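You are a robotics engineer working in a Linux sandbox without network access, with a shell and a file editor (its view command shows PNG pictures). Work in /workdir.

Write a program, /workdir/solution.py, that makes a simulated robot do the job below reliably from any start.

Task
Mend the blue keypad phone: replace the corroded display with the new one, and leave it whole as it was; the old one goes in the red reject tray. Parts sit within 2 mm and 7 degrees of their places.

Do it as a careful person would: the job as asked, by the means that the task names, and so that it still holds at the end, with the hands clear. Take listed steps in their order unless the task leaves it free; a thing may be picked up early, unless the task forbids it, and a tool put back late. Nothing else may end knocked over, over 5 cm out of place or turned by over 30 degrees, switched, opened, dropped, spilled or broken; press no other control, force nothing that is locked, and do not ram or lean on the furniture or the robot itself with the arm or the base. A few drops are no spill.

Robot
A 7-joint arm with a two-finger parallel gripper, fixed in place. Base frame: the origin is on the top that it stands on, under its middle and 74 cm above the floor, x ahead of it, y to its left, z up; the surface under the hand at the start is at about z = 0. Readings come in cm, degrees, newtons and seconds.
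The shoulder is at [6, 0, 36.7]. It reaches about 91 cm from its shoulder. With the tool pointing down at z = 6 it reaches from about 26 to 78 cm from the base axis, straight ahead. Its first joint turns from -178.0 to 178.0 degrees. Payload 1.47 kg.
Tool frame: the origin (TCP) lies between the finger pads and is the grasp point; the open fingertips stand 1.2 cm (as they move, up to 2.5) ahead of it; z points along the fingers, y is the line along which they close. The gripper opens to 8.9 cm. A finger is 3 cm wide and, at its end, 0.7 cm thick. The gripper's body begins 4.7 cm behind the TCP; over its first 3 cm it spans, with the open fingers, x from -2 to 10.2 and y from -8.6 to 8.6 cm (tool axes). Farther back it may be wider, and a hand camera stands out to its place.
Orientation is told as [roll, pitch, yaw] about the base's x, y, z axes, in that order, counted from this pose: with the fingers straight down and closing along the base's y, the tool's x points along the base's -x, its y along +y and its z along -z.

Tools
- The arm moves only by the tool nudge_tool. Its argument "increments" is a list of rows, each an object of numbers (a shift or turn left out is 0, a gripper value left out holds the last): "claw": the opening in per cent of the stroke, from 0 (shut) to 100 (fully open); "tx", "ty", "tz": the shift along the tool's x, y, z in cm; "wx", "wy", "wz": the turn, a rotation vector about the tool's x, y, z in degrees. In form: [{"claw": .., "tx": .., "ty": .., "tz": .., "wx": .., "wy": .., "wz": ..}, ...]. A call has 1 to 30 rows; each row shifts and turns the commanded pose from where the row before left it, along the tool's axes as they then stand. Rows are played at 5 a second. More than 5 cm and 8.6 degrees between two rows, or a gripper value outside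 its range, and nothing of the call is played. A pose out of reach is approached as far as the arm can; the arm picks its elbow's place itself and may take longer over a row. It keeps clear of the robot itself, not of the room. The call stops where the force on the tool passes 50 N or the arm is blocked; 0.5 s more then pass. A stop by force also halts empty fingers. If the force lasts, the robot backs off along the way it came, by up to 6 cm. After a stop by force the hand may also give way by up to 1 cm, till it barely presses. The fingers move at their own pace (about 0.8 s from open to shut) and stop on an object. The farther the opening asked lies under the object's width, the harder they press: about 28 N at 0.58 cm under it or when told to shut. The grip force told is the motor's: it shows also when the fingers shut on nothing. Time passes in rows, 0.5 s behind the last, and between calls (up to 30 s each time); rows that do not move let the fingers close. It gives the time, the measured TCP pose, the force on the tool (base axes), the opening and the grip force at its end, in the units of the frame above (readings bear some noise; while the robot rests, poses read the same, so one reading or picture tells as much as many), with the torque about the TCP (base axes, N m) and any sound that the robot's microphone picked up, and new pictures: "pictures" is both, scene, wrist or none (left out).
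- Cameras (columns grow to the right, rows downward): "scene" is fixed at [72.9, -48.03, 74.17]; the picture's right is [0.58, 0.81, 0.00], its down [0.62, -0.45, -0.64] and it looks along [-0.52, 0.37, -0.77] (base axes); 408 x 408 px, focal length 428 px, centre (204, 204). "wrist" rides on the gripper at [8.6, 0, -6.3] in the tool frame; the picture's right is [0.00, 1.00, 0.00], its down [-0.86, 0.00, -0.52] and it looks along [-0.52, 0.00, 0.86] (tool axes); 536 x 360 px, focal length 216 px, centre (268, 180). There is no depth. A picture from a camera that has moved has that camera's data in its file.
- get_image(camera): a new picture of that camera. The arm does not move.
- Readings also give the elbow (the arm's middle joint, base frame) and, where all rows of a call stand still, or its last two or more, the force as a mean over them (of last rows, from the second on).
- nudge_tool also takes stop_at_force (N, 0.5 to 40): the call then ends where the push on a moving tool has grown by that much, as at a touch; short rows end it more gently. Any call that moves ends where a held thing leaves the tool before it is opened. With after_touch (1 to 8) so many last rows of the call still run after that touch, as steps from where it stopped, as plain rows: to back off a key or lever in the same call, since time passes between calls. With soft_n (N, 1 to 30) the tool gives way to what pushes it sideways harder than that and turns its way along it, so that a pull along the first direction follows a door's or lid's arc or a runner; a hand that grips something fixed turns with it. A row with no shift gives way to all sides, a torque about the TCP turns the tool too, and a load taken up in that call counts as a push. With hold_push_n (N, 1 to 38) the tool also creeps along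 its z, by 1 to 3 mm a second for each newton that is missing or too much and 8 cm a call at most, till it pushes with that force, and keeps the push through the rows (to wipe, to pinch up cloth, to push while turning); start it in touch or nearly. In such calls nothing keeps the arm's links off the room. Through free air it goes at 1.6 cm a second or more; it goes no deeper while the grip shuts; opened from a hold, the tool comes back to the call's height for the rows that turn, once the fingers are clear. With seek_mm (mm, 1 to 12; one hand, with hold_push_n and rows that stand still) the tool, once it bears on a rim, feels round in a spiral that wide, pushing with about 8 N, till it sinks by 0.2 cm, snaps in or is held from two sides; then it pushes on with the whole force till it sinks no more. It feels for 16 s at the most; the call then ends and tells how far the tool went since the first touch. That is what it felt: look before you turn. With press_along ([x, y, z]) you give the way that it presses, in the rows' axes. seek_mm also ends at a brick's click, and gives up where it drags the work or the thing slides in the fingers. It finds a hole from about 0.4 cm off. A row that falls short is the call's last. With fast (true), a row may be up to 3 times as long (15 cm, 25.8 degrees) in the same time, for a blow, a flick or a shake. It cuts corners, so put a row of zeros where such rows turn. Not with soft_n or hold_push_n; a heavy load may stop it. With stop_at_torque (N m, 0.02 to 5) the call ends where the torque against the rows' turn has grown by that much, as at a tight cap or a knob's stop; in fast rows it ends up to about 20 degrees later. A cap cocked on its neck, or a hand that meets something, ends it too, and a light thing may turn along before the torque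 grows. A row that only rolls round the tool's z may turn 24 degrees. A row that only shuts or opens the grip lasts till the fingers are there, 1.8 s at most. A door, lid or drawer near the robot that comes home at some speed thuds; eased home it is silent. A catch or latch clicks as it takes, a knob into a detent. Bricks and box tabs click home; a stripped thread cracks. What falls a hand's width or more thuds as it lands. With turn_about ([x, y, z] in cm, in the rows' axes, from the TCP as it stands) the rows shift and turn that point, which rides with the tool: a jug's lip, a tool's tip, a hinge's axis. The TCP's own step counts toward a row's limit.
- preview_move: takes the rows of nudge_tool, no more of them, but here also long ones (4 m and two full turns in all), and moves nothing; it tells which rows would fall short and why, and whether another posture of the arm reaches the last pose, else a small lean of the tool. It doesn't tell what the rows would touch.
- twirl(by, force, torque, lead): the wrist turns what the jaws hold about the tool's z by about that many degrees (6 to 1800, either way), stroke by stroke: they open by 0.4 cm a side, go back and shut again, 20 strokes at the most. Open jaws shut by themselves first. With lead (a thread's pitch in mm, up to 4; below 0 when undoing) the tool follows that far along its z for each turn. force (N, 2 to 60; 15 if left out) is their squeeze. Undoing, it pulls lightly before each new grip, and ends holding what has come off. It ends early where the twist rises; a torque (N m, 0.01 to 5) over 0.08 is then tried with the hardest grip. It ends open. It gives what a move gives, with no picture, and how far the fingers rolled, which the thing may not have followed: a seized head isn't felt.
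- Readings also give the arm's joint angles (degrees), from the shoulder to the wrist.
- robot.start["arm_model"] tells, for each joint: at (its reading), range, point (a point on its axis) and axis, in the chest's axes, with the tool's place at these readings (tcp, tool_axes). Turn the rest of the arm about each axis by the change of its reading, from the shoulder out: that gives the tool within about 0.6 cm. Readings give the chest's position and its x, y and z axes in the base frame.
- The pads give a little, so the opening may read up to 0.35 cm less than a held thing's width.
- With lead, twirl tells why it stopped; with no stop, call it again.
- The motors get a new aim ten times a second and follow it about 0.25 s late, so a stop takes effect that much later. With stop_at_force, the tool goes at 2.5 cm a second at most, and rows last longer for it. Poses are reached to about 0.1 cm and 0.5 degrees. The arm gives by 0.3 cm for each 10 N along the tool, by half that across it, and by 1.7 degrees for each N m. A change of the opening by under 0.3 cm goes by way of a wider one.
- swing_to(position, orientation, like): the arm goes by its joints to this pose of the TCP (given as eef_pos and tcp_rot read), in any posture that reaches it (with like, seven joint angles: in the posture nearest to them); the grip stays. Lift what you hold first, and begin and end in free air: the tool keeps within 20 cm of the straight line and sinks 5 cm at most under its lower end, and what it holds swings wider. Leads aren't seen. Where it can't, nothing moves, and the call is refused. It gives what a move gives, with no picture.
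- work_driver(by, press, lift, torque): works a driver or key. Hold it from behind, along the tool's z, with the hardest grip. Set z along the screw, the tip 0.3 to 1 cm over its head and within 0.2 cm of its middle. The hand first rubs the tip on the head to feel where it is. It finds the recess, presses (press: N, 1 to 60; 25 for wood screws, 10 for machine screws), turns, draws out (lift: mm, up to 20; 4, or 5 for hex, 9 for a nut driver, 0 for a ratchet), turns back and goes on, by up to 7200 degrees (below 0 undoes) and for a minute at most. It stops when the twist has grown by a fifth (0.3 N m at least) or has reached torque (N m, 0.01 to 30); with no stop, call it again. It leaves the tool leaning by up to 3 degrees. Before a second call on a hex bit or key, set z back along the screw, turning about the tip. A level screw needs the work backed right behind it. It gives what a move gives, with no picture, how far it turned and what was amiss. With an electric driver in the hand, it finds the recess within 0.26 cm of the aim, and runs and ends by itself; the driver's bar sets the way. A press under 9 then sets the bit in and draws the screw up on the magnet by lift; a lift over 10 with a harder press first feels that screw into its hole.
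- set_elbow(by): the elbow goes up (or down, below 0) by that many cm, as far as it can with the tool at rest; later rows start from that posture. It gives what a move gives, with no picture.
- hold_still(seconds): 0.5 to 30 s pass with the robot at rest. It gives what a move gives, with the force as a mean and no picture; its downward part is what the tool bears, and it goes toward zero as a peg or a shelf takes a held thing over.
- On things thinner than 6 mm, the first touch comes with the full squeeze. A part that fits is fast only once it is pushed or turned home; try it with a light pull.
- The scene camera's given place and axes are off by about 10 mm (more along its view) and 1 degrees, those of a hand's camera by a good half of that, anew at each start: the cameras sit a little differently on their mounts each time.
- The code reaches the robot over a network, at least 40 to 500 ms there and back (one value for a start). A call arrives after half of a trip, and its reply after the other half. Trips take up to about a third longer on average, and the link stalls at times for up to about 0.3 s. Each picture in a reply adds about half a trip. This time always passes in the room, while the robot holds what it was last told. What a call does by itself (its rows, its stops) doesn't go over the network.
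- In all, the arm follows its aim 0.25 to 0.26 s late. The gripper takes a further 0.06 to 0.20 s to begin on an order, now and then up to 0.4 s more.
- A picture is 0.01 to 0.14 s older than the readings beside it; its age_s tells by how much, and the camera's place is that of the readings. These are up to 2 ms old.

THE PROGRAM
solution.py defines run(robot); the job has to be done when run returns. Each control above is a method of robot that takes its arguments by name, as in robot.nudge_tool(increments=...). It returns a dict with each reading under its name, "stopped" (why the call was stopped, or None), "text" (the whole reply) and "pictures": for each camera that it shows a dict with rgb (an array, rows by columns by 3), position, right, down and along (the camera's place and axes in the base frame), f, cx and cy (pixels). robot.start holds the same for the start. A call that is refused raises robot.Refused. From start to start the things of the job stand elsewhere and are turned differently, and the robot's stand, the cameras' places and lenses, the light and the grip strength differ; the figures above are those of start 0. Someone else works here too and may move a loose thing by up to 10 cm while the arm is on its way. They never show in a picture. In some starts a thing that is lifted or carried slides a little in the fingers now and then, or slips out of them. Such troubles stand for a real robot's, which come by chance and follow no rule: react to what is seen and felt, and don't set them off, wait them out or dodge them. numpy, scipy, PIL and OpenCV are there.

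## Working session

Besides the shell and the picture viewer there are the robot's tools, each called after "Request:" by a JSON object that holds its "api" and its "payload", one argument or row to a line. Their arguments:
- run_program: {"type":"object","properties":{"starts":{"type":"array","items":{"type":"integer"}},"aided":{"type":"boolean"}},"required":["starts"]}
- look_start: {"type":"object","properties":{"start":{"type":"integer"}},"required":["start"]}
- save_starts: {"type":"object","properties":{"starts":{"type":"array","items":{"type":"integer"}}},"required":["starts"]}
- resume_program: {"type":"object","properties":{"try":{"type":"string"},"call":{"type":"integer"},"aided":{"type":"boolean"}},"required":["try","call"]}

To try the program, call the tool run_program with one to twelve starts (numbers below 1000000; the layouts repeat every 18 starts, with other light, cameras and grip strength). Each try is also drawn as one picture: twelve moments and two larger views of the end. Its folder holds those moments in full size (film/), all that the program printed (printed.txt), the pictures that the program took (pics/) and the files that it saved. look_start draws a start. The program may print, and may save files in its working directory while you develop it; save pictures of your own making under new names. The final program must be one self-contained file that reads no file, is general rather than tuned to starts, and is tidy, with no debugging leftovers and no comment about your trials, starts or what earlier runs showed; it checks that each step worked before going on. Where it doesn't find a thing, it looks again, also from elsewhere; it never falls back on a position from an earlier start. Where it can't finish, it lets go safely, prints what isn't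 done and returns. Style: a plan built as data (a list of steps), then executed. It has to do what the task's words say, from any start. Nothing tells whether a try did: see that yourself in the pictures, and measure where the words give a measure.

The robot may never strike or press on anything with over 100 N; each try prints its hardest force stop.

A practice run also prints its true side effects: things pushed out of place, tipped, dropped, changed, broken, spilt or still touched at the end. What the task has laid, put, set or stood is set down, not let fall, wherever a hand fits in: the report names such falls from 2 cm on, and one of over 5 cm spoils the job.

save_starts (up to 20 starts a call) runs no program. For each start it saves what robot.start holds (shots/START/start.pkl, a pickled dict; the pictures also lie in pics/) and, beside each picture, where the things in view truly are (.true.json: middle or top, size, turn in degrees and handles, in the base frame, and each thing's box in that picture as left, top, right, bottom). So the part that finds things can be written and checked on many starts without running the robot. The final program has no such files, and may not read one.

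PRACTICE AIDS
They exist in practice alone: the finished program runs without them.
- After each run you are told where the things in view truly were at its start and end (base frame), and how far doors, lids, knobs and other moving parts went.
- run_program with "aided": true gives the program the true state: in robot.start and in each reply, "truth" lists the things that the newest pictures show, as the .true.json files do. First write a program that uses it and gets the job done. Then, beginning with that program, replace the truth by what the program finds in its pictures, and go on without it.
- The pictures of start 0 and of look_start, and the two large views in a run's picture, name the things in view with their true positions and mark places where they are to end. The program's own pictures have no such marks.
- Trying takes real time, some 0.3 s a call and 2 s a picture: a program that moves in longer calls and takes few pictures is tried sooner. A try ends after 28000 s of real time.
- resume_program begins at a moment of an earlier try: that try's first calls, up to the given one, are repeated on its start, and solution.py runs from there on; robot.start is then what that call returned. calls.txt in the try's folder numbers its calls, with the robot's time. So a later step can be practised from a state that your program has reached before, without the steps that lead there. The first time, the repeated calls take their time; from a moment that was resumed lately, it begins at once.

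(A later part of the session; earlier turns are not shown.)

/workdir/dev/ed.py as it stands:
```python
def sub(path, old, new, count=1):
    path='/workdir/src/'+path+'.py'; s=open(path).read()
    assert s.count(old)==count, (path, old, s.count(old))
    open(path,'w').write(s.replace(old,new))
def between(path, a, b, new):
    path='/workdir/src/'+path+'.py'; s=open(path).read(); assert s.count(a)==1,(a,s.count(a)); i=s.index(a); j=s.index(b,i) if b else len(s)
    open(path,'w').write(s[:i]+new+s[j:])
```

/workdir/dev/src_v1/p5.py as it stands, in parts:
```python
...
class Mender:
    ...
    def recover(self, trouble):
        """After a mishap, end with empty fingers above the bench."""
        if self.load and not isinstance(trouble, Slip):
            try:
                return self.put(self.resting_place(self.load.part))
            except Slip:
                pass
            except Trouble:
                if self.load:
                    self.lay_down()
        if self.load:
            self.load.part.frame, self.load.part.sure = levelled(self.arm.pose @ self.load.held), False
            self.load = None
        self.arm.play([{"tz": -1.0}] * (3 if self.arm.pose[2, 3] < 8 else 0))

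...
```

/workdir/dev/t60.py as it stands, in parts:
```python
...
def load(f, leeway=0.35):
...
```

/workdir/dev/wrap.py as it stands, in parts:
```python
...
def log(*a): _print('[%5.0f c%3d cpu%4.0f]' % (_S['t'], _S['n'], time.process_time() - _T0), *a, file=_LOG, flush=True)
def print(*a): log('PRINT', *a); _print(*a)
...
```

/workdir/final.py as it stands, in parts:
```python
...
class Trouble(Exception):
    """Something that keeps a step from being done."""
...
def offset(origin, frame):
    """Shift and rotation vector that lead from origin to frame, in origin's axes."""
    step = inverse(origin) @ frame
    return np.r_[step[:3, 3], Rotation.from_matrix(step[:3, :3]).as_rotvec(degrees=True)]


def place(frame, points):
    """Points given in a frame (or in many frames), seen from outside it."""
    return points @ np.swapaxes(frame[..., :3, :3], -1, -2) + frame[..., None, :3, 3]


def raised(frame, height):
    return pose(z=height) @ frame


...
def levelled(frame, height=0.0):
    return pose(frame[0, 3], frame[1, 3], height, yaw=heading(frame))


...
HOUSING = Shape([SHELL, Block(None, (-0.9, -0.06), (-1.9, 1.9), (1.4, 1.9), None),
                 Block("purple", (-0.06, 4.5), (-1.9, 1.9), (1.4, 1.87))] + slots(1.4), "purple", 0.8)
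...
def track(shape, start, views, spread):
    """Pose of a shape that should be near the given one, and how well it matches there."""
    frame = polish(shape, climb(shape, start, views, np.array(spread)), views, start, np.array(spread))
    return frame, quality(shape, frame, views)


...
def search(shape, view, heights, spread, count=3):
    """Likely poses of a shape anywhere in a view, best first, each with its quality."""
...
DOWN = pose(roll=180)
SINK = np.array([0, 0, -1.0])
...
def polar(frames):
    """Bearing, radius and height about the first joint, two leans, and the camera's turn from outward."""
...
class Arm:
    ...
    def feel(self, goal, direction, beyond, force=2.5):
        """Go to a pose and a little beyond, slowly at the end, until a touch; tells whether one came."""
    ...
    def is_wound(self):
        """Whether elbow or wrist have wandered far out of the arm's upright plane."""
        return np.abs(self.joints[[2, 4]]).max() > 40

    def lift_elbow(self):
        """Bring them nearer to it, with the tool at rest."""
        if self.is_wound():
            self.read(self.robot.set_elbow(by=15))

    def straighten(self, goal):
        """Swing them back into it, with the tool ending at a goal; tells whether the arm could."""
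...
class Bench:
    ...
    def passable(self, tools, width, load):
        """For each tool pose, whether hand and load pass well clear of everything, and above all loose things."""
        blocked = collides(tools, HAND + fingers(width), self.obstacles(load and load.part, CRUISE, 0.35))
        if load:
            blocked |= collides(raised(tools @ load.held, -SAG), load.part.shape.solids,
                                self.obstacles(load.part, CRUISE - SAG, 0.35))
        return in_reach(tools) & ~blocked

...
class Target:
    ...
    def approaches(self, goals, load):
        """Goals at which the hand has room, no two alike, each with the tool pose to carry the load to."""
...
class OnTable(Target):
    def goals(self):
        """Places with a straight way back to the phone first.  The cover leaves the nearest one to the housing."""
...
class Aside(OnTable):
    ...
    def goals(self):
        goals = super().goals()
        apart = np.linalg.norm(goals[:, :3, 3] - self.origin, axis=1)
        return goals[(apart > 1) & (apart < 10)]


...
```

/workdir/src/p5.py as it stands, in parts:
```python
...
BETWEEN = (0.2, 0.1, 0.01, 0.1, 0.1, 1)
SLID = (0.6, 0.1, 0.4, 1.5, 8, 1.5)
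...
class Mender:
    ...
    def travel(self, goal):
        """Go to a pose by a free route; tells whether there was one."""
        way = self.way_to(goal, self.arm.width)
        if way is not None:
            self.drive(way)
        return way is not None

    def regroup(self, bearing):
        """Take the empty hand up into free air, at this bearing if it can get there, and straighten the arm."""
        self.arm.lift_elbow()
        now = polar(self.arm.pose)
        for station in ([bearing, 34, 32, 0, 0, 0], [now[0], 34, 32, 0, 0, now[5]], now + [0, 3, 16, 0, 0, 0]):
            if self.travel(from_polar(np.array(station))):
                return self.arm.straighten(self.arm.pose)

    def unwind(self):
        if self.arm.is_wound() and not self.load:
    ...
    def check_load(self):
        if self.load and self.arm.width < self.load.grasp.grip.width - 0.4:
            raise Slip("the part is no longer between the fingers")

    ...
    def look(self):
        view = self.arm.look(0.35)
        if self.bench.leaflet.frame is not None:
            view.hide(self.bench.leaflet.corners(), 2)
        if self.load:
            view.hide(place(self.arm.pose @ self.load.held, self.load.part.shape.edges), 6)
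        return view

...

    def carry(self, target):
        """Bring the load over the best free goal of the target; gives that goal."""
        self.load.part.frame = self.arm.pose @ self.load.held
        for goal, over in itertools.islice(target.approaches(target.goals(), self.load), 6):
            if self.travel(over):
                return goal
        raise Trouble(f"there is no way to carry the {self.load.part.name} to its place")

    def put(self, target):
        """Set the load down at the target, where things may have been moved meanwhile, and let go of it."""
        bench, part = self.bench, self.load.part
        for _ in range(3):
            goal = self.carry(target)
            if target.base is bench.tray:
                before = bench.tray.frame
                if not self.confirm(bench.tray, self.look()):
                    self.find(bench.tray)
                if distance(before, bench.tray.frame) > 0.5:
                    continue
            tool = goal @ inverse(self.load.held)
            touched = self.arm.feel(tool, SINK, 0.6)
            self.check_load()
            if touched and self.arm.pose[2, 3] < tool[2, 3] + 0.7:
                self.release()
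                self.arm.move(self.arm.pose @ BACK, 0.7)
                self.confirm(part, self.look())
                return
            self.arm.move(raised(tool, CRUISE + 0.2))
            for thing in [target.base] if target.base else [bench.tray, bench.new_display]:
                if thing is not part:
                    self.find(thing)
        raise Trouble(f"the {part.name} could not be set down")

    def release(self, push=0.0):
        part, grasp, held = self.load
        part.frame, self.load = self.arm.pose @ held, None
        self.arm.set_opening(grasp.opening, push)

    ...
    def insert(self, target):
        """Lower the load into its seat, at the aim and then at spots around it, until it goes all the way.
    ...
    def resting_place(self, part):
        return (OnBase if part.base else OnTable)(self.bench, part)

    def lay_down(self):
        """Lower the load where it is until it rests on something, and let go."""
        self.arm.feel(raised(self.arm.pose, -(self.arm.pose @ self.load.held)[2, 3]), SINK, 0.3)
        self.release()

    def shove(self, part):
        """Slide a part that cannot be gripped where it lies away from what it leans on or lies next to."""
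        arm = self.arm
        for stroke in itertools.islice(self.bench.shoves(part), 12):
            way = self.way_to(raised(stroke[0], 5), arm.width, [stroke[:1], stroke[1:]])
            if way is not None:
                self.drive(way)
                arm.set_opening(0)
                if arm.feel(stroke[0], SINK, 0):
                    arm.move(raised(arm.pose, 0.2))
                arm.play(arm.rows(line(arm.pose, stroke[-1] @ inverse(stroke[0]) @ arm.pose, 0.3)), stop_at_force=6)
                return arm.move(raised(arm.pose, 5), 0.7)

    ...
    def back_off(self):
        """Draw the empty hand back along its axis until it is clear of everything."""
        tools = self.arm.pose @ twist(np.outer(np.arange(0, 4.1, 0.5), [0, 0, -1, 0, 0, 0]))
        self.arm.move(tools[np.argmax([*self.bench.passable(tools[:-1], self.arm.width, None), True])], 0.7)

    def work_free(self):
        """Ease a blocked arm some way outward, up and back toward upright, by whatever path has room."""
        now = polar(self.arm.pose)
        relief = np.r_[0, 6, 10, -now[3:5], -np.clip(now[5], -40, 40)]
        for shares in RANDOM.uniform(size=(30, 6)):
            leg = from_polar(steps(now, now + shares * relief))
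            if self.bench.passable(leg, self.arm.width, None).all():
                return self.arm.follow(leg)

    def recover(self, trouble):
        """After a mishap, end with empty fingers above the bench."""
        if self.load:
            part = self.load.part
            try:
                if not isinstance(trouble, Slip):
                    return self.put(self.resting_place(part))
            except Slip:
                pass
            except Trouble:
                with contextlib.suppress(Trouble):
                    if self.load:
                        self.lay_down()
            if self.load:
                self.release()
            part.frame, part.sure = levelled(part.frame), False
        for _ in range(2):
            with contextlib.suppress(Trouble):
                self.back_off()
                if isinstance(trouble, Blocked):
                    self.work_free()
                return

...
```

```bash
cd /workdir; sed -n '/Done: put the corroded/,/Done: seat the new/p' runs/081_start90009/log.txt | grep -v "picture\|track\|search" | sed 's/ cpu *[0-9]*\]/]/; s/  */ /g' | awk '/preview/{n++; next} {if(n) print "   (" n " failed previews)"; n=0; print}' | cut -c1-200; python dev/mont.py 2>&1 | tail -3; cat dev/mont.py | head -30
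```

```text
[ 547 c385] PRINT Done: put the corroded display in the reject tray.
   (4 failed previews)
[ 547 c385] choose new display InPhone ((3.8, -0.45, 0, 0, False, 35, 0, False, 3.3333333333333335, 0), 4.8, 'psi -106', 'OnTable')
[ 576 c397] ELBOW [ 56. -24. -103. 174. 31. 31. 4.] 62.79 -> [ 115. -4. -151. 170. 60. 48. -16.] [11.25, -5.18, 65.55] [-0. -0.05 -0.02]
[ 580 c400] joints [ 105. -8. -153. 171. 72. 32. 5.]
[ 580 c401] noted new display (16.04 15.56 1.27 yaw 9.7 tilt 0.0) TRUE (16.20 15.52 1.30 yaw 10.0 tilt 0)
[ 584 c403] feel False F 2.5 miss [-0.04 0.06 0.09] None
[ 588 c407] reach_in False [ 0.11 0.01 0.05 -0.05 0.4 -0.07]
[ 590 c408] opening 3.1999999999999997 3.81
[ 604 c414] ELBOW [ 102. -14. -148. 169. 38. 40. -31.] 63.98 -> [ 102. -14. -148. 169. 38. 40. -31.] [11.25, -10.38, 63.98] [ 0.02 0. -0.01]
[ 613 c421] ELBOW [ 154. -20. -105. 160. 102. 12. 32.] 63.9 -> [ 158. -14. -109. 161. 101. 17. 35.] [15.92, 1.36, 64.67] [ 0.02 -0.03 -0.02]
[ 615 c423] ELBOW [ 174. -24. -111. 156. 118. 12. 22.] 62.94 -> [ 174. -24. -111. 156. 118. 12. 22.] [20.03, 3.6, 62.94] [ 0. -0.01 -0. ]
[ 617 c425] ELBOW [ 176. -26. -113. 152. 136. 7. -17.] 62.02 -> [ 176. -26. -113. 152. 136. 7. -17.] [21.19, 3.47, 62.02] [ 0.04 -0.02 -0.02]
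[ 620 c427] ELBOW [ 175. -31. -120. 147. 171. 3. -88.] 60.62 -> [ 175. -31. -120. 147. 171. 3. -88.] [23.59, 2.97, 60.62] [-0.02 0.01 0.02]
   (24 failed previews)
[ 624 c429] feel False F 2.5 miss [0.16 0.18 6.86] (-4.97 -16.18 6.87 yaw 95.2 tilt 26.7)
[ 629 c434] PRINT Trying again: the hand did not get where it was sent.
[ 630 c435] ELBOW [ 176. -24. -117. 146. 173. -2. -98.] 62.78 -> [ 176. -24. -117. 146. 173. -2. -98.] [20.12, 3.6, 62.78] [0. 0. 0.]
   (4 failed previews)
[ 633 c437] ELBOW [142. -28. -67. 136. 156. -30. -69.] 63.59 -> [140. -26. -68. 136. 162. -29. -75.] [17.17, -3.04, 64.02] [0.03 0.01 0.02]
[ 634 c439] ELBOW [141. -25. -67. 134. 162. -31. -74.] 63.84 -> [138. -22. -67. 134. 170. -30. -83.] [16.17, -2.9, 64.55] [ 0.03 -0.03 0.01]
[ 634 c439] joints [138. -22. -67. 134. 170. -30. -83.]
[ 639 c440] swing [ 72. 0. 0. 160. 0. 20. 90.] [ 91. -33. -27. 164. 6. 21. 82.] 
[ 644 c444] joints [112. 5. -35. 160. 10. 16. 7.]
[ 645 c446] look_at (-4.97 -16.18 0.00 yaw 135.0 tilt 0.0) 10 ('(-1.92 -16.18 9.96 yaw -165.1 tilt 0.3)', 'psi -14')
[ 647 c447] joints [104. 17. -33. 145. 24. 23. -11.]
[ 648 c449] look_at (-7.16 -15.39 -0.01 yaw 135.0 tilt 0.0) 10 ('(-9.92 -15.44 9.91 yaw -165.1 tilt 0.2)', 'psi -7')
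[ 648 c449] noted new display (-7.13 -15.35 0.00 yaw 74.0 tilt 0.0) TRUE (-7.04 -15.39 0.00 yaw 74.0 tilt 0)
[ 652 c450] choose new display InPhone ((4.4, 0.15, 0, 0, True, 0, 0, False, 1.0, 0), 5.4, 'psi -40', 'OnTable')
[ 655 c453] joints [104. 22. -28. 148. 40. 16. 10.]
[ 655 c454] noted new display (-7.12 -15.35 0.00 yaw 74.1 tilt 0.0) TRUE (-7.04 -15.39 0.00 yaw 74.0 tilt 0)
[ 658 c456] feel False F 2.5 miss [-0.1 0.03 0.08] None
[ 662 c460] reach_in False [-0.04 0.02 -0.03 0.2 -0.4 -0.08]
[ 664 c461] opening 3.8000000000000003 4.38
[ 673 c466] joints [110. 39. -42. 129. 53. 32. 72.]
[ 673 c466] carried to (-16.50 -15.00 0.00 yaw 0.0 tilt 0.0) at (-16.54 -14.96 3.15 yaw -0.1 tilt 0.4)
[ 676 c467] feel True F 2.5 miss [ 0.05 -0.06 0.04] (-16.44 -15.07 0.04 yaw 0.0 tilt 0.2)
[ 679 c470] noted new display (-16.49 -15.13 0.00 yaw 0.4 tilt 0.0) TRUE (-16.38 -15.12 0.00 yaw 0.0 tilt 0)
[ 680 c471] ELBOW [110. 38. -42. 129. 52. 32. 72.] 57.46 -> [ 84. 29. -18. 132. 24. 22. 91.] [9.49, 18.28, 59.92] [-0.04 -0.01 0.01]
[ 687 c476] joints [ 87. -27. -22. 142. -10. 64. 9.]
[ 688 c477] swing [ 64. 0. 0. 160. 0. 20. -0.] [ 65. -25. -1. 142. -0. 63. 0.] 
[ 691 c478] choose new display InPhone ((3.8, 0.15, 0, 0, False, 0, 0, False, 0.0, 0), 4.8, 'psi -18', 'InPhone')
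[ 694 c481] joints [ 63. 27. 0. 133. -0. 20. 19.]
[ 694 c482] noted new display (-16.48 -15.12 0.00 yaw 0.1 tilt 0.0) TRUE (-16.38 -15.12 0.00 yaw 0.0 tilt 0)
[ 698 c484] feel False F 2.5 miss [0.06 0.01 0.1 ] None
[ 699 c485] reach_in False [-0.06 0.04 0. 0.1 0.1 -0.05]
[ 701 c486] opening 3.1999999999999997 3.8
[ 708 c491] joints [ 45. 10. -1. 164. 1. 5. -1.]
[ 708 c491] carried to (-3.00 0.00 2.00 yaw 0.0 tilt 0.0) at (-3.01 -0.01 3.93 yaw -0.3 tilt 0.2)
[ 708 c492] close_up [-0.03 0. -0. -0. 0.01 0.02] vs seen [-0.02 0.01 1.93 0.2 -0.09 -0.34] in tool [ 0.09 -0. -2.58 0.02 0. -179.98] w 3.8
[ 715 c497] lined [ 0.01 -0.01 0.05 -0.2 0.11 0.16]
[ 717 c498] sink True F 2.5 z 4.65
[ 717 c498] miss [0.08 0.08 0.07] [-0.04 0.06 0.07 -0.2 0.11 0.16]
[ 718 c500] close_up [ 0.01 -0.01 0. 0. -0.03 -0.14] vs seen [ 0.02 -0.03 0.8 -0.2 0.08 0.02] in tool [ 0.09 0. -2.58 0.03 0.01 179.89] w 3.8
[ 722 c503] lined [-0.01 -0.03 0.06 0.2 -0.22 0.02]
[ 724 c504] sink True F 2.5 z 4.56
[ 724 c504] miss [ 0.02 -0.01 -0.02] [-0.01 -0.02 -0.02 0.2 -0.22 0.02]
[ 725 c506] close_up [-0.02 -0.02 -0. 0.01 -0.01 0.04] vs seen [-0.02 -0.02 -0. 0.01 -0.01 0.04] in tool [ 0.09 0.01 -2.55 -0.3 -0.3 179.9 ] w 4.81
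[ 725 c506] miss [ 0.03 -0. -0. ] [-0.02 -0.02 -0. 0.01 -0.01 0.04]
[ 728 c508] noted new display (-3.02 -0.03 2.00 yaw 0.3 tilt 0.0) TRUE (-2.95 0.03 2.00 yaw 0.0 tilt 0)
[ 728 c508] PRINT Done: seat the new display.
    run, a, b = sys.argv[1], int(sys.argv[2]), int(sys.argv[3]); st = int(sys.argv[4]) if len(sys.argv) > 4 else 1; sc = float(sys.argv[5]) if len(sys.argv) > 5 else 0.5
                ~~~~~~~~^^^
IndexError: list index out of range
"""python dev/mont.py run first last [stride] [scale]"""
from PIL import Image, ImageDraw
import glob, os, sys
run, a, b = sys.argv[1], int(sys.argv[2]), int(sys.argv[3]); st = int(sys.argv[4]) if len(sys.argv) > 4 else 1; sc = float(sys.argv[5]) if len(sys.argv) > 5 else 0.5
n = lambda f: int(os.path.basename(f).split('_')[0])
fs = [f for f in sorted(glob.glob(f'/workdir/runs/{run}/pics/*_wrist.png'), key=n) if a <= n(f) <= b][::st]
w, h = int(536 * sc), int(360 * sc); W = 1340 // w
im = Image.new('RGB', (w * min(W, len(fs)), h * -(-len(fs) // W)))
for i, f in enumerate(fs):
    p = Image.open(f).resize((w, h)); ImageDraw.Draw(p).text((3, 3), str(n(f)), fill='yellow'); im.paste(p, (w * (i % W), h * (i // W)))
im.save('/tmp/m.png'); print([n(f) for f in fs])
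```

```bash
cd /workdir/dev; cat > /tmp/e.py <<'E'
from ed import *
sub('p3', '''    def lift_elbow(self):
''', '''    def handy_first(self, frames):
        """These poses in their order, except that those come last to which the first joint may not turn far enough."""
        first_joint = self.joints[0] + polar(frames @ DOWN)[:, 0] - polar(self.pose)[0]
        return frames[np.argsort(np.abs(first_joint) > 165, kind="stable")]

    def lift_elbow(self):
''')
sub('p3', '''        """Bring them nearer to it, with the tool at rest."""''', '''        """Bring elbow and wrist nearer to the arm's plane, with the tool at rest."""''')
sub('p5', '''        """Take the empty hand up into free air, at this bearing if it can get there, and straighten the arm."""''',
 '''        """Take the hand up into free air, at this bearing if it can get there, and straighten the arm."""''')
sub('p5', '''                return self.arm.straighten(self.arm.pose)
''', '''                self.arm.straighten(self.arm.pose)
                return self.check_load()
''')
between('p5', '    def carry(self, target):', '    def put(self, target):', '''    def carry(self, target):
        """Bring the load over the best free goal of the target, straightening the arm if it must; gives that goal."""
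        self.load.part.frame = self.arm.pose @ self.load.held
        for second_try in range(1 + self.arm.is_wound()):
            if second_try:
                self.regroup(polar(self.arm.pose)[0])
            for goal, over in itertools.islice(target.approaches(self.arm.handy_first(target.goals()), self.load), 6):
                if self.travel(over):
                    return goal
        raise Trouble(f"there is no way to carry the {self.load.part.name} to its place")

''')
between('p5', '    def lay_down(self):', '    def shove(self, part):', '''    def lose_load(self):
        """Open the fingers, and count the part as one to be looked for somewhere below them."""
        part = self.load.part
        self.release()
        part.frame, part.sure = levelled(part.frame), False

    def unload(self):
        """Set the load down on its resting place, or else right below the hand, but never let it go in the air."""
        arm, (part, _, held) = self.arm, self.load
        for _ in range(3):
            try:
                return self.put(self.resting_place(part))
            except Slip:
                raise
            except Trouble:
                if not self.load:
                    return None
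            if arm.feel(raised(arm.pose, -(arm.pose @ held)[2, 3]), SINK, 0.3):
                return self.lose_load()
            with contextlib.suppress(Blocked):
                self.work_free()
        raise Trouble(f"the {part.name} could not be set down and is still in the hand")

''')
sub('p5', 'if self.bench.passable(leg, self.arm.width, None).all():', 'if self.bench.passable(leg, self.arm.width, self.load).all():')
between('p5', '''        if self.load:
            part = self.load.part
            try:''', '''        for _ in range(2):
            with contextlib.suppress(Trouble):
                self.back_off()''', '''        if self.load and not isinstance(trouble, Slip):
            with contextlib.suppress(Slip):
                self.unload()
        if self.load:
            self.lose_load()
''')
E
PYTHONPATH=. python /tmp/e.py; cd ..; dev/build.sh; sed -n '/def carry/,/def put/p;/def recover/,/# ---- the steps/p' src/p5.py; grep -n "lay_down" src/* dev/wrap.py; python - <<'E'
import sys; sys.path.insert(0,'/workdir')
from final import *
try: print(polar(np.zeros((0,4,4))).shape)
except Exception as e: print('ERR', e)
E
```

```text
1877 final.py
    def carry(self, target):
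        """Bring the load over the best free goal of the target, straightening the arm if it must; gives that goal."""
        self.load.part.frame = self.arm.pose @ self.load.held
        for second_try in range(1 + self.arm.is_wound()):
            if second_try:
                self.regroup(polar(self.arm.pose)[0])
            for goal, over in itertools.islice(target.approaches(self.arm.handy_first(target.goals()), self.load), 6):
                if self.travel(over):
                    return goal
        raise Trouble(f"there is no way to carry the {self.load.part.name} to its place")

    def put(self, target):
    def recover(self, trouble):
        """After a mishap, end with empty fingers above the bench."""
        if self.load and not isinstance(trouble, Slip):
            with contextlib.suppress(Slip):
                self.unload()
        if self.load:
            self.lose_load()
        for _ in range(2):
            with contextlib.suppress(Trouble):
                self.back_off()
                if isinstance(trouble, Blocked):
                    self.work_free()
                return

    # ---- the steps
(0, 6)
```

Request:
{"api": "run_program", "payload": {
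  "starts": [90009,9,27,45,63,171],
  "aided": true
}}

```text
start 90009: the program ran to its end; ended at 475 s after 401 calls; force stops 0; side effects: none; picture: runs/082_start90009/film.png
truly, at the start (base frame, cm): new display middle [24.3, -4.7, 1.6], turned -125.0 degrees; phone fascia middle [24.7, 17.7, 2.2], turned -135.0 degrees; grey inner housing middle [24.7, 17.7, 2.7], turned -135.0 degrees; blue battery cover middle [24.7, 17.7, 3.7], turned -135.0 degrees; tray top [34.0, 34.5, 0.4], turned -135.0 degrees; leaflet middle [48.8, 11.6, 13.3], turned -134.0 degrees; red reject tray middle [34.0, 34.5, 1.0], turned -135.0 degrees; small parts board middle [24.3, -4.7, 0.7], turned -125.0 degrees
truly, at the end (base frame, cm): phone fascia middle [24.7, 17.7, 2.2], turned -135.0 degrees; grey inner housing middle [24.7, 17.7, 2.7], turned -135.0 degrees; blue battery cover middle [24.7, 17.7, 3.7], turned -135.0 degrees; corroded display middle [34.2, 34.5, 0.7], turned -135.0 degrees; tray top [34.0, 34.5, 0.4], turned -135.0 degrees; red reject tray middle [34.0, 34.5, 1.0], turned -135.0 degrees; leaflet middle [48.8, 11.6, 13.3], turned -134.0 degrees; small parts board middle [24.3, -4.7, 0.7], turned -125.0 degrees
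Done: find the phone.
Done: measure the phone and the room around it.
Done: find the new display.
Done: find the reject tray.
Done: take off the battery cover.
Done: take out the inner housing.
Done: lift out the circuit board.
Done: put the corroded display in the reject tray.
Trying again: the hand did not get where it was sent.
Done: seat the new display.
Done: put the circuit board back on its pins.
Done: see that the speaker lies in its ring.
Done: snap the inner housing back.
Done: see that the battery lies in its bay.
Done: snap the battery cover back.
Done: move the hand clear.

start 9: the program ran to its end; ended at 646 s after 529 calls; force stops 0; side effects: none; picture: runs/082_start9/film.png
truly, at the start (base frame, cm): new display middle [24.3, -4.7, 1.6], turned -125.0 degrees; phone fascia middle [24.7, 17.7, 2.2], turned -135.0 degrees; grey inner housing middle [24.7, 17.7, 2.7], turned -135.0 degrees; blue battery cover middle [24.7, 17.7, 3.7], turned -135.0 degrees; tray top [34.0, 34.5, 0.4], turned -135.0 degrees; red reject tray middle [34.0, 34.5, 1.0], turned -135.0 degrees
truly, at the end (base frame, cm): new display middle [24.3, -4.7, 1.6], turned -125.0 degrees; red circuit board middle [24.7, 17.6, 2.7], turned -135.0 degrees; round speaker middle [27.4, 20.4, 2.9], turned -135.0 degrees; purple keypad-phone battery middle [29.3, 12.9, 2.2], turned 45.0 degrees; phone fascia middle [24.7, 17.7, 2.2], turned -135.0 degrees; grey inner housing middle [27.9, 11.8, 1.4], turned 45.0 degrees; blue battery cover middle [40.6, 27.3, 0.4], turned -135.0 degrees; tray top [34.0, 34.5, 0.4], turned -135.0 degrees; leaflet middle [48.8, 11.6, 13.3], turned -134.0 degrees; red reject tray middle [34.0, 34.5, 1.0], turned -135.0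 degrees; small parts board middle [24.3, -4.7, 0.7], turned -125.0 degrees
Done: find the phone.
Done: measure the phone and the room around it.
Done: find the new display.
Done: find the reject tray.
Done: take off the battery cover.
Trying again: the inner housing could not be set down.
Trying again: there is no way to take hold of the inner housing.
Trying again: there is no way to take hold of the inner housing.
Trying again: there is no way to take hold of the inner housing.
Trying again: there is no way to take hold of the inner housing.
Trying again: there is no way to take hold of the inner housing.
Trying again: there is no way to take hold of the inner housing.
Trying again: there is no way to take hold of the inner housing.
Trying again: there is no way to take hold of the inner housing.
Trying again: there is no way to take hold of the inner housing.
Trying again: there is no way to take hold of the inner housing.
Stopped: there is no way to take hold of the inner housing.
Not done: take out the inner housing; lift out the circuit board; put the corroded display in the reject tray; seat the new display; put the circuit board back on its pins; see that the speaker lies in its ring; snap the inner housing back; see that the battery lies in its bay; snap the battery cover back; move the hand clear.

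start 27: the program ran to its end; ended at 406 s after 344 calls; force stops 0; side effects: none; picture: runs/082_start27/film.png
truly, at the start (base frame, cm): new display middle [24.3, -4.7, 1.6], turned -125.0 degrees; phone fascia middle [24.7, 17.7, 2.2], turned -135.0 degrees; grey inner housing middle [24.7, 17.7, 2.7], turned -135.0 degrees; blue battery cover middle [24.7, 17.7, 3.7], turned -135.0 degrees; tray top [34.0, 34.5, 0.4], turned -135.0 degrees; leaflet middle [48.8, 11.6, 13.3], turned -134.0 degrees; small parts board middle [24.3, -4.7, 0.7], turned -125.0 degrees; red reject tray middle [34.0, 34.5, 1.0], turned -135.0 degrees
truly, at the end (base frame, cm): phone fascia middle [24.7, 17.7, 2.2], turned -135.0 degrees; grey inner housing middle [24.7, 17.7, 2.7], turned -135.0 degrees; blue battery cover middle [24.7, 17.7, 3.7], turned -135.0 degrees; corroded display middle [34.0, 34.5, 0.7], turned -135.0 degrees; tray top [34.1, 34.5, 0.4], turned -135.0 degrees; red reject tray middle [34.1, 34.5, 1.0], turned -135.0 degrees; leaflet middle [48.8, 11.6, 13.3], turned -134.0 degrees; small parts board middle [24.3, -4.7, 0.7], turned -125.0 degrees
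Done: find the phone.
Done: measure the phone and the room around it.
Done: find the new display.
Done: find the reject tray.
Done: take off the battery cover.
Done: take out the inner housing.
Done: lift out the circuit board.
Done: put the corroded display in the reject tray.
Done: seat the new display.
Done: put the circuit board back on its pins.
Done: see that the speaker lies in its ring.
Done: snap the inner housing back.
Done: see that the battery lies in its bay.
Done: snap the battery cover back.
Done: move the hand clear.

start 45: the program ran to its end; ended at 454 s after 383 calls; force stops 0; side effects: none; picture: runs/082_start45/film.png
truly, at the start (base frame, cm): new display middle [24.3, -4.7, 1.6], turned -125.0 degrees; phone fascia middle [24.7, 17.7, 2.2], turned -135.0 degrees; grey inner housing middle [24.7, 17.7, 2.7], turned -135.0 degrees; blue battery cover middle [24.7, 17.7, 3.7], turned -135.0 degrees; tray top [34.0, 34.5, 0.4], turned -135.0 degrees; red reject tray middle [34.0, 34.5, 1.0], turned -135.0 degrees; leaflet middle [48.8, 11.6, 13.3], turned -134.0 degrees
truly, at the end (base frame, cm): phone fascia middle [24.7, 17.7, 2.2], turned -135.0 degrees; grey inner housing middle [24.7, 17.7, 2.7], turned -135.0 degrees; blue battery cover middle [24.7, 17.7, 3.7], turned -135.0 degrees; corroded display middle [34.1, 34.4, 0.7], turned -135.0 degrees; tray top [34.0, 34.5, 0.4], turned -135.0 degrees; red reject tray middle [34.0, 34.5, 1.0], turned -135.0 degrees; leaflet middle [48.8, 11.6, 13.3], turned -134.0 degrees; small parts board middle [24.3, -4.7, 0.7], turned -125.0 degrees
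Done: find the phone.
Done: measure the phone and the room around it.
Done: find the new display.
Done: find the reject tray.
Done: take off the battery cover.
Done: take out the inner housing.
Done: lift out the circuit board.
Done: put the corroded display in the reject tray.
Done: seat the new display.
Done: put the circuit board back on its pins.
Done: see that the speaker lies in its ring.
Done: snap the inner housing back.
Done: see that the battery lies in its bay.
Done: snap the battery cover back.
Done: move the hand clear.

start 63: the program ran to its end; ended at 576 s after 379 calls; force stops 0; side effects: none; picture: runs/082_start63/film.png
truly, at the start (base frame, cm): new display middle [24.3, -4.7, 1.6], turned -125.0 degrees; phone fascia middle [24.7, 17.7, 2.2], turned -135.0 degrees; grey inner housing middle [24.7, 17.7, 2.7], turned -135.0 degrees; blue battery cover middle [24.7, 17.7, 3.7], turned -135.0 degrees; tray top [34.0, 34.5, 0.4], turned -135.0 degrees; leaflet middle [48.8, 11.6, 13.3], turned -134.0 degrees; small parts board middle [24.3, -4.7, 0.7], turned -125.0 degrees
truly, at the end (base frame, cm): phone fascia middle [24.7, 17.7, 2.2], turned -135.0 degrees; grey inner housing middle [24.7, 17.7, 2.7], turned -135.0 degrees; blue battery cover middle [24.7, 17.7, 3.7], turned -135.0 degrees; corroded display middle [34.2, 34.5, 0.7], turned -135.0 degrees; tray top [34.1, 34.5, 0.4], turned -135.0 degrees; red reject tray middle [34.1, 34.5, 1.0], turned -135.0 degrees; leaflet middle [48.8, 11.6, 13.3], turned -134.0 degrees; small parts board middle [24.3, -4.7, 0.7], turned -125.0 degrees
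Done: find the phone.
Done: measure the phone and the room around it.
Done: find the new display.
Done: find the reject tray.
Done: take off the battery cover.
Done: take out the inner housing.
Done: lift out the circuit board.
Done: put the corroded display in the reject tray.
Trying again: the hand did not get where it was sent.
Done: seat the new display.
Done: put the circuit board back on its pins.
Done: see that the speaker lies in its ring.
Done: snap the inner housing back.
Done: see that the battery lies in its bay.
Trying again: the fingers did not close on the battery cover.
Done: snap the battery cover back.
Done: move the hand clear.

start 171: the program ran to its end; ended at 506 s after 365 calls; force stops 0; side effects: none; picture: runs/082_start171/film.png
truly, at the start (base frame, cm): new display middle [24.3, -4.7, 1.6], turned -125.0 degrees; phone fascia middle [24.7, 17.7, 2.2], turned -135.0 degrees; grey inner housing middle [24.7, 17.7, 2.7], turned -135.0 degrees; blue battery cover middle [24.7, 17.7, 3.7], turned -135.0 degrees; tray top [34.0, 34.5, 0.4], turned -135.0 degrees; red reject tray middle [34.0, 34.5, 1.0], turned -135.0 degrees; leaflet middle [48.8, 11.6, 13.3], turned -134.0 degrees
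truly, at the end (base frame, cm): grey inner housing middle [24.7, 17.7, 2.7], turned -135.0 degrees; blue battery cover middle [24.7, 17.7, 3.7], turned -135.0 degrees; corroded display middle [34.2, 34.5, 0.7], turned -135.0 degrees; tray top [34.0, 34.5, 0.4], turned -135.0 degrees; red reject tray middle [34.0, 34.5, 1.0], turned -135.0 degrees; leaflet middle [48.8, 11.6, 13.3], turned -134.0 degrees; small parts board middle [24.3, -4.7, 0.7], turned -125.0 degrees
Done: find the phone.
Done: measure the phone and the room around it.
Done: find the new display.
Done: find the reject tray.
Done: take off the battery cover.
Done: take out the inner housing.
Done: lift out the circuit board.
Done: put the corroded display in the reject tray.
Done: seat the new display.
Done: put the circuit board back on its pins.
Done: see that the speaker lies in its ring.
Done: snap the inner housing back.
Done: see that the battery lies in its bay.
Done: snap the battery cover back.
Done: move the hand clear.
```

```bash
cd /workdir; cat > dev/part.sh <<'E'
#!/bin/bash
# part of a log, between two patterns
sed -n "/$2/,/$3/p" /workdir/runs/$1/log.txt | grep -v "picture\|track\|search" | sed 's/ cpu *[0-9]*\]/]/; s/  */ /g' | awk '/preview/{n++; next} {if(n) print "   (" n " failed previews)"; n=0; print}' | cut -c1-${4:-200}
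E
chmod +x dev/part.sh; dev/part.sh 082_start9 "Done: find the reject" "no way to take" | head -70; for s in 90009 63; do dev/part.sh 082_start$s "Done: put the corroded" "did not get"; done
```

```text
[ 95 c 77] PRINT Done: find the reject tray.
[ 98 c 78] choose battery cover OnTable ((5.6, 0.1, 0, 0, False, 0, 0, False, 0.0, 0), 6.6, 'psi 2', 'OnTable')
[ 100 c 80] joints [ 22. -1. 23. 171. 4. 10. -4.]
[ 100 c 81] noted battery cover (0.00 0.01 3.30 yaw 0.2 tilt 0.0) TRUE (0.06 -0.06 3.30 yaw -0.4 tilt 0)
[ 104 c 83] feel False F 2.5 miss [-0.05 -0.09 0.13] None
[ 105 c 84] reach_in False [ 0.11 0.02 -0.02 0.1 0.2 0.04]
[ 105 c 85] close_up [-0.02 0. -0. 0. 0.04 -0.06] vs seen False in tool [ -0.1 0.01 -2.31 0.24 0.16 179.98] w 6.61
[ 107 c 86] opening 5.0 5.61
[ 110 c 87] EVENT None ['heard: pop']
[ 115 c 91] joints [ 24. 29. 12. 133. -17. 20. 6.]
[ 115 c 91] carried to (-18.00 4.50 0.00 yaw 0.0 tilt 0.0) at (-17.97 4.51 2.98 yaw -0.1 tilt 0.3)
[ 118 c 92] feel True F 2.5 miss [0.02 0.01 0.01] (-17.98 4.53 0.01 yaw 0.0 tilt 0.4)
[ 121 c 95] noted battery cover (-18.15 4.54 0.00 yaw 0.1 tilt 0.0) TRUE (-17.94 4.51 0.00 yaw -0.4 tilt 0)
[ 121 c 95] PRINT Done: take off the battery cover.
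[ 121 c 95] choose inner housing OnTable ((5.4, 0.4, 0, 0, False, 0, 0, False, 0.0, 0), 6.4, 'psi 2', 'OnTable')
[ 126 c 98] joints [ 19. 2. 22. 171. -6. 7. 2.]
[ 126 c 99] noted inner housing (0.00 0.00 1.90 yaw 0.1 tilt 0.0) TRUE (0.06 -0.06 1.90 yaw -0.4 tilt 0)
[ 130 c101] feel False F 2.5 miss [-0.09 -0.11 0.15] None
[ 130 c102] reach_in False [ 0.1 -0.06 -0. 0. -0. 0.08]
[ 130 c103] close_up [ 0.01 0.02 0. 0. 0.02 -0.05] vs seen False in tool [ -0.11 -0.08 -2.63 0.03 -0. -179.98] w 6.33
[ 133 c104] opening 4.800000000000001 5.41
[ 135 c105] EVENT None ['heard: pop']
[ 140 c109] joints [ 56. 13. 8. 163. -27. 4. 46.]
[ 140 c109] carried to (0.00 -13.50 0.00 yaw 0.0 tilt 0.0) at (0.12 -13.45 3.12 yaw -0.1 tilt 0.2)
[ 142 c110] feel True F 2.5 miss [-0.12 0. 0.73] (-0.13 -13.49 0.73 yaw -0.2 tilt 0.2)
[ 146 c113] joints [ 25. 23. 20. 142. -25. 18. 7.]
[ 146 c114] look_at (-18.47 -5.19 0.00 yaw 134.6 tilt 0.0) 10 ('(-14.14 -3.53 6.87 yaw -165.2 tilt 0.4)', 'psi 11')
[ 151 c117] joints [ 16. 31. 32. 132. -37. 27. -42.]
[ 151 c118] look_at (-18.44 -5.19 -0.09 yaw 134.6 tilt 0.0) 10 ('(-18.37 -5.20 7.03 yaw -105.5 tilt 0.2)', 'psi 69')
[ 151 c118] noted reject tray (-18.44 -5.15 0.00 yaw -179.9 tilt 0.0) TRUE (-18.42 -5.25 0.00 yaw -0.4 tilt 0)
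[ 171 c130] joints [ -8. 4. -9. 173. 11. 3. -119.]
[ 171 c131] look_at (16.28 15.43 1.27 yaw 134.6 tilt 0.0) 10 ('(16.37 21.10 6.98 yaw -135.6 tilt 0.3)', 'psi 111')
[ 189 c143] joints [ 14. 5. -24. 172. 33. 4. 136.]
[ 189 c144] look_at (16.18 15.43 1.40 yaw 134.6 tilt 0.0) 10 ('(16.20 21.04 7.02 yaw -45.7 tilt 0.1)', 'psi -159')
[ 189 c144] noted new display (16.26 15.42 1.27 yaw 10.4 tilt 0.0) TRUE (16.28 15.40 1.30 yaw 9.6 tilt 0)
[ 218 c162] joints [ 54. 12. 9. 165. -33. 4. 51.]
[ 218 c162] carried to (1.50 -13.50 0.00 yaw 0.0 tilt 0.0) at (1.57 -13.38 3.18 yaw -0.3 tilt 0.1)
[ 220 c163] feel True F 2.5 miss [-0.07 0.04 0.74] (1.43 -13.46 0.74 yaw 0.2 tilt 0.1)
[ 226 c167] joints [ 24. 23. 21. 142. -25. 19. 8.]
[ 226 c168] look_at (-18.44 -5.15 0.00 yaw 134.6 tilt 0.0) 10 ('(-14.22 -3.85 7.04 yaw -165.4 tilt 0.1)', 'psi 10')
[ 230 c171] joints [ 40. 20. 10. 145. -12. 16. 60.]
[ 230 c172] look_at (-18.45 -5.20 -0.06 yaw 134.6 tilt 0.0) 10 ('(-12.75 -5.17 7.03 yaw 134.7 tilt 0.1)', 'psi -52')
[ 230 c172] noted reject tray (-18.36 -5.18 0.00 yaw -179.8 tilt 0.0) TRUE (-18.42 -5.25 0.00 yaw -0.4 tilt 0)
[ 250 c182] joints [ -30. 4. 6. 174. -8. 2. -106.]
[ 250 c183] look_at (16.26 15.42 1.27 yaw 134.6 tilt 0.0) 10 ('(16.19 21.12 6.97 yaw -135.4 tilt 0.2)', 'psi 111')
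[ 253 c185] joints [ -43. 4. 5. 174. -21. 2. -137.]
[ 253 c186] look_at (16.15 15.45 1.41 yaw 134.6 tilt 0.0) 10 ('(20.40 22.37 6.98 yaw -105.2 tilt 0.5)', 'psi 152')
[ 253 c186] noted new display (16.27 15.50 1.27 yaw 10.2 tilt 0.0) TRUE (16.28 15.40 1.30 yaw 9.6 tilt 0)
[ 270 c193] joints [ 60. 12. 6. 166. -24. 3. 44.]
[ 270 c193] carried to (1.50 -13.50 0.00 yaw 0.0 tilt 0.0) at (1.39 -13.38 3.15 yaw 0.1 tilt 0.2)
[ 272 c194] feel True F 2.5 miss [ 0.06 -0.13 0.75] (1.55 -13.64 0.75 yaw -0.2 tilt 0.2)
[ 277 c198] joints [ 30. 22. 17. 142. -20. 18. 4.]
[ 277 c199] look_at (-18.36 -5.18 0.00 yaw 134.6 tilt 0.0) 10 ('(-14.13 -3.77 7.00 yaw -165.2 tilt 0.1)', 'psi 11')
[ 282 c202] joints [ 43. 24. 5. 137. -6. 20. 54.]
[ 282 c203] look_at (-18.47 -5.19 -0.12 yaw 134.6 tilt 0.0) 10 ('(-17.03 -3.84 7.01 yaw 134.7 tilt 0.2)', 'psi -49')
[ 282 c203] noted reject tray (-18.44 -5.15 0.00 yaw -179.7 tilt 0.0) TRUE (-18.42 -5.25 0.00 yaw -0.4 tilt 0)
[ 307 c219] joints [ 113. -6. -147. 172. -37. 5. -86.]
[ 307 c220] look_at (16.27 15.50 1.27 yaw 134.6 tilt 0.0) 10 ('(16.34 21.18 7.07 yaw -135.4 tilt 0.4)', 'psi 111')
[ 314 c224] joints [ 130. -3. -165. 175. -25. 2. -11.]
[ 314 c225] look_at (16.16 15.46 1.42 yaw 134.6 tilt 0.0) 10 ('(19.11 20.87 7.03 yaw 134.7 tilt 0.3)', 'psi 28')
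[ 314 c225] noted new display (16.29 15.44 1.27 yaw 10.4 tilt 0.0) TRUE (16.28 15.40 1.30 yaw 9.6 tilt 0)
[ 318 c227] joints [ 89. -12. -159. 167. -71. 5. -44.]
[ 318 c227] carried to (28.50 22.50 0.00 yaw 0.0 tilt 0.0) at (28.51 22.60 3.05 yaw -0.3 tilt 0.2)
[ 320 c228] feel True F 2.5 miss [0.02 0.07 0.75] (28.52 22.58 0.75 yaw 0.3 tilt 0.2)
[ 350 c245] joints [ 72. 22. -18. 142. 23. 18. -28.]
[ 350 c246] look_at (-18.44 -5.15 0.00 yaw 134.6 tilt 0.0) 10 ('(-14.21 -3.67 6.90 yaw -165.3 tilt 0.4)', 'psi 11')
[ 354 c249] joints [ 87. 23. -30. 144. 36. 20. 25.]
[ 354 c250] look_at (-18.45 -5.24 -0.06 yaw 134.6 tilt 0.0) 10 ('(-12.65 -5.25 6.99 yaw 134.7 tilt 0.2)', 'psi -52')
[ 354 c250] noted reject tray (-18.42 -5.24 0.00 yaw -179.3 tilt 0.0) TRUE (-18.42 -5.25 0.00 yaw -0.4 tilt 0)
[ 369 c255] ELBOW [ 46. -32. -53. 165. -24. 50. -65.] 63.19 -> [ 20. -23. -23. 166. -2. 46. -81.] [0.17, -4.24, 65.64] [ 0.02 0.02 -0. ]
[ 198 c156] PRINT Done: put the corroded display in the reject tray.
[ 198 c156] choose new display InPhone ((3.8, -0.45, 0, 0, False, -35, 0, False, 3.3333333333333335, 0), 4.8, 'psi 74', 'OnTable')
[ 220 c169] joints [ -80. 9. 32. 171. 72. 31. -176.]
[ 220 c170] noted new display (16.12 15.58 1.27 yaw 10.2 tilt 0.0) TRUE (16.18 15.53 1.30 yaw 10.1 tilt 0)
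[ 226 c175] worked free [-20.78 23.84 10.55 32.14 -3.58 76.69] [ -87. -2. 47. 166. 59. 39. -149.]
[ 226 c175] PRINT Trying again: the hand did not get where it was sent.
[ 250 c153] PRINT Done: put the corroded display in the reject tray.
[ 250 c153] choose new display InPhone ((3.8, -0.45, 0, 0, False, -35, 0, False, 3.3333333333333335, 0), 4.8, 'psi 74', 'OnTable')
[ 270 c160] ELBOW [ 16. -61. -125. 171. -77. 39. -78.] 48.32 -> [ 52. -22. -110. 175. 45. 16. -158.] [1.8, -13.27, 63.15] [-0.03 -0. -0.05]
[ 270 c160] joints [ 52. -22. -110. 175. 45. 16. -158.]
[ 270 c161] noted new display (16.16 15.50 1.27 yaw 10.3 tilt 0.0) TRUE (16.19 15.52 1.30 yaw 9.9 tilt 0)
[ 274 c163] feel False F 2.5 miss [0.15 0.1 0.13] None
[ 277 c165] reach_in False [-0.03 0.03 0.02 -0.26 0.2 -0.19]
[ 279 c166] opening 3.1999999999999997 3.77
[ 292 c170] ELBOW [ 50. -55. -118. 172. -78. 40. -43.] 51.22 -> [ 73. -21. -103. 179. 10. 13. -98.] [7.46, -12.47, 64.01] [ 0.04 0.04 -0.01]
[ 295 c172] ELBOW [ 98. -22. -102. 179. 14. 4. -87.] 63.5 -> [ 97. -22. -102. 179. 14. 4. -87.] [12.62, -10.94, 63.29] [-0.03 0.01 -0.01]
[ 298 c174] ELBOW [ 134. -24. -109. 178. 19. -10. -78.] 63.1 -> [ 134. -24. -109. 178. 19. -10. -78.] [19.11, -6.4, 62.85] [ 0. -0.01 0.01]
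[ 300 c176] ELBOW [ 159. -28. -114. 177. 24. -21. -75.] 61.88 -> [ 160. -26. -118. 177. 17. -20. -69.] [21.72, -0.64, 61.96] [-0.03 0.01 -0.02]
[ 303 c178] ELBOW [ 175. -61. -112. 165. 53. -60. -80.] 49.2 -> [ 176. -62. -112. 165. 52. -60. -80.] [33.03, 2.82, 48.9] [-0. -0.08 -0.01]
   (6 failed previews)
[ 356 c180] ELBOW [ 175. -101. -108. 154. 43. -94. -90.] 29.78 -> [ 175. -101. -108. 154. 43. -94. -90.] [34.77, 2.57, 29.78] [ 0.01 0.01 -0.03]
   (9 failed previews)
[ 363 c182] ELBOW [175. -63. -91. 161. 71. -72. -75.] 50.08 -> [171. -16. -87. 166. 70. -30. -52.] [14.25, 3.89, 64.74] [ 0. -0.07 0.03]
[ 366 c184] ELBOW [152. -29. -64. 154. 105. -41. -92.] 63.4 -> [ 128. -15. -44. 151. 123. -27. -107.] [11.15, -0.23, 66.16] [-0.02 -0.03 -0. ]
[ 367 c185] joints [ 136. -8. -56. 144. 132. -24. -118.]
[ 367 c185] REFUSED swing_to it found no way there; nothing moved
[ 371 c187] joints [102. 38. -19. 160. 17. -44. 30.]
[ 371 c187] carried to (-10.50 -15.00 0.00 yaw -0.0 tilt 0.0) at (-10.52 -15.11 3.63 yaw -0.1 tilt 0.4)
[ 374 c188] feel True F 2.5 miss [-0.03 -0.04 0.49] (-10.52 -15.04 0.49 yaw -0.1 tilt 0.2)
[ 377 c191] noted new display (-10.57 -15.08 0.00 yaw -0.2 tilt 0.0) TRUE (-10.51 -15.06 0.00 yaw -0.1 tilt 0)
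[ 381 c193] worked free [ 67.8 39.2 7.29 -9.02 -28.55 -10.31] [ 99. 30. -22. 161. 6. -35. 16.]
[ 381 c193] PRINT Trying again: the hand did not get where it was sent.
```

View /workdir/runs/082_start9/film.png

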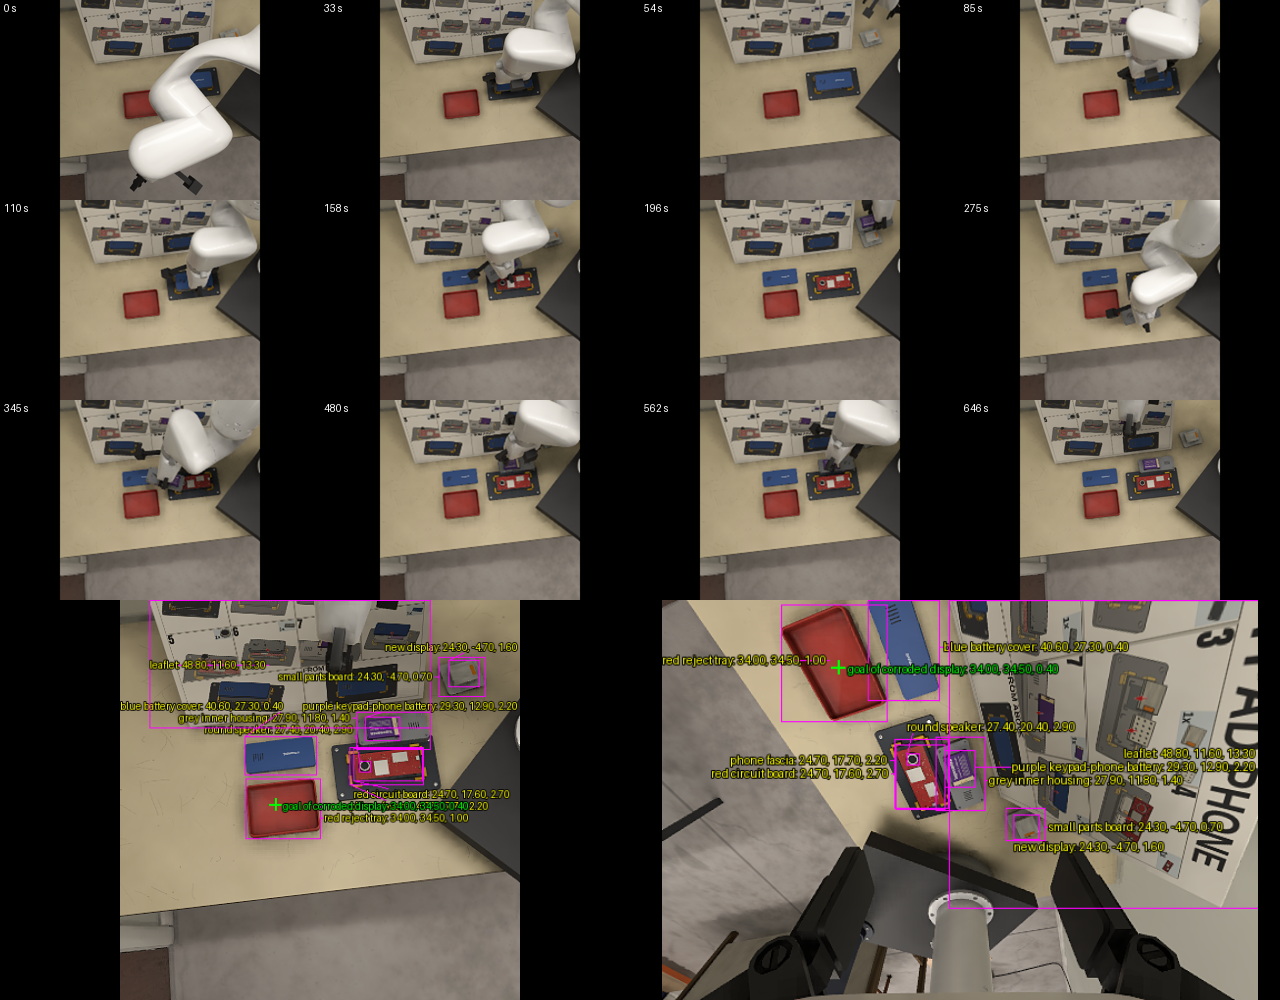

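```bash
cd /workdir; cat > /tmp/t74.py <<'E'
import sys; sys.path.insert(0,'/workdir/dev')
from t60 import *
for f in ['114','118','131','168']:
    v, d = load(f'runs/082_start9/{f}.pkl', 1.0); v.open[:] = 1; v.maps.clear()
    e = d['pose'] @ d['load'][1]; t = d['T'].get('grey inner housing')
    F, q = track(HOUSING, e, [v], BETWEEN); G, g = track(HOUSING, F, [v], SLID)
    print(f, 'true', t and (t['tilt'], np.array(t['foot_top_z']) - e[2,3]), 'fit', round(q,2), round(g,2), offset(e, G), 'lowest', place(G, HOUSING.edges)[:,2].min() - e[2,3])
E
python /tmp/t74.py; cat > /tmp/t75.py <<'E'
import glob, re, numpy as np
n=0
for lg in sorted(glob.glob('runs/0[678]*/log.txt')):
    out=[]; n+=1
    for l in open(lg):
        m = re.search(r'c *(\d+) cpu.*ELBOW.*-> \[([^\]]*)\] \[([^\]]*)\]', l)
        if m:
            j = np.array(m[2].split(), float); e = float(m[3].split(',')[2])
            if abs(j[0])>150 or (j[1]<0 and e<55): out.append(f'c{m[1]}:j1={j[0]:.0f},e={e:.0f}')
        m = re.search(r'c *(\d+) cpu.*joints \[([^\]]*)\]', l)
        if m:
            j = np.array(m[2].split(), float)
            if abs(j[0])>150: out.append(f'c{m[1]}:J1={j[0]:.0f}')
    s = int(lg.split('start')[1].split('/')[0])
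    if out: print(lg.split('/')[1], 'L%d'%(s%18), len(out), ' '.join(out[:7]))
print(n)
E
python /tmp/t75.py
```

```text
114 true (1, array([-0.74,  1.06])) fit 0.78 0.92 [ 0.04  0.02 -0.64 -0.81  0.    0.39] lowest -0.8150029833741894
118 true (1, array([-0.8,  1. ])) fit 0.7 0.92 [ 0.07  0.04 -0.63 -1.09  0.33  0.35] lowest -0.8145106882626889
131 true (1, array([-0.75,  1.05])) fit 0.78 0.97 [ 0.08  0.   -0.68 -1.16  0.11  0.31] lowest -0.8602384580149103
168 true (1, array([-0.71,  1.09])) fit 0.77 0.92 [ 0.52  0.04 -0.6  -0.95  0.05  0.34] lowest -0.7568125787939755
061_start168 L6 5 c125:j1=175,e=42 c127:j1=175,e=49 c129:j1=174,e=52 c129:J1=174 c134:j1=175,e=51
073_start171 L9 14 c177:j1=171,e=65 c180:j1=175,e=64 c182:j1=176,e=63 c184:j1=174,e=62 c186:j1=168,e=60 c188:j1=174,e=59 c190:j1=174,e=57
073_start172 L10 14 c138:j1=151,e=64 c138:J1=151 c148:j1=167,e=63 c150:j1=170,e=62 c152:j1=171,e=60 c154:j1=175,e=57 c156:j1=175,e=52
079_start6 L6 4 c652:J1=156 c742:J1=157 c835:J1=156 c930:J1=157
081_start172 L10 7 c146:j1=169,e=64 c148:j1=164,e=61 c150:j1=170,e=59 c150:J1=170 c155:j1=170,e=58 c157:j1=162,e=63 c161:J1=154
081_start7 L7 2 c141:j1=-48,e=53 c175:J1=-156
081_start90009 L9 5 c421:j1=158,e=65 c423:j1=174,e=63 c425:j1=176,e=62 c427:j1=175,e=61 c435:j1=176,e=63
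082_start63 L9 4 c176:j1=160,e=62 c178:j1=176,e=49 c180:j1=175,e=30 c182:j1=171,e=65
103
```

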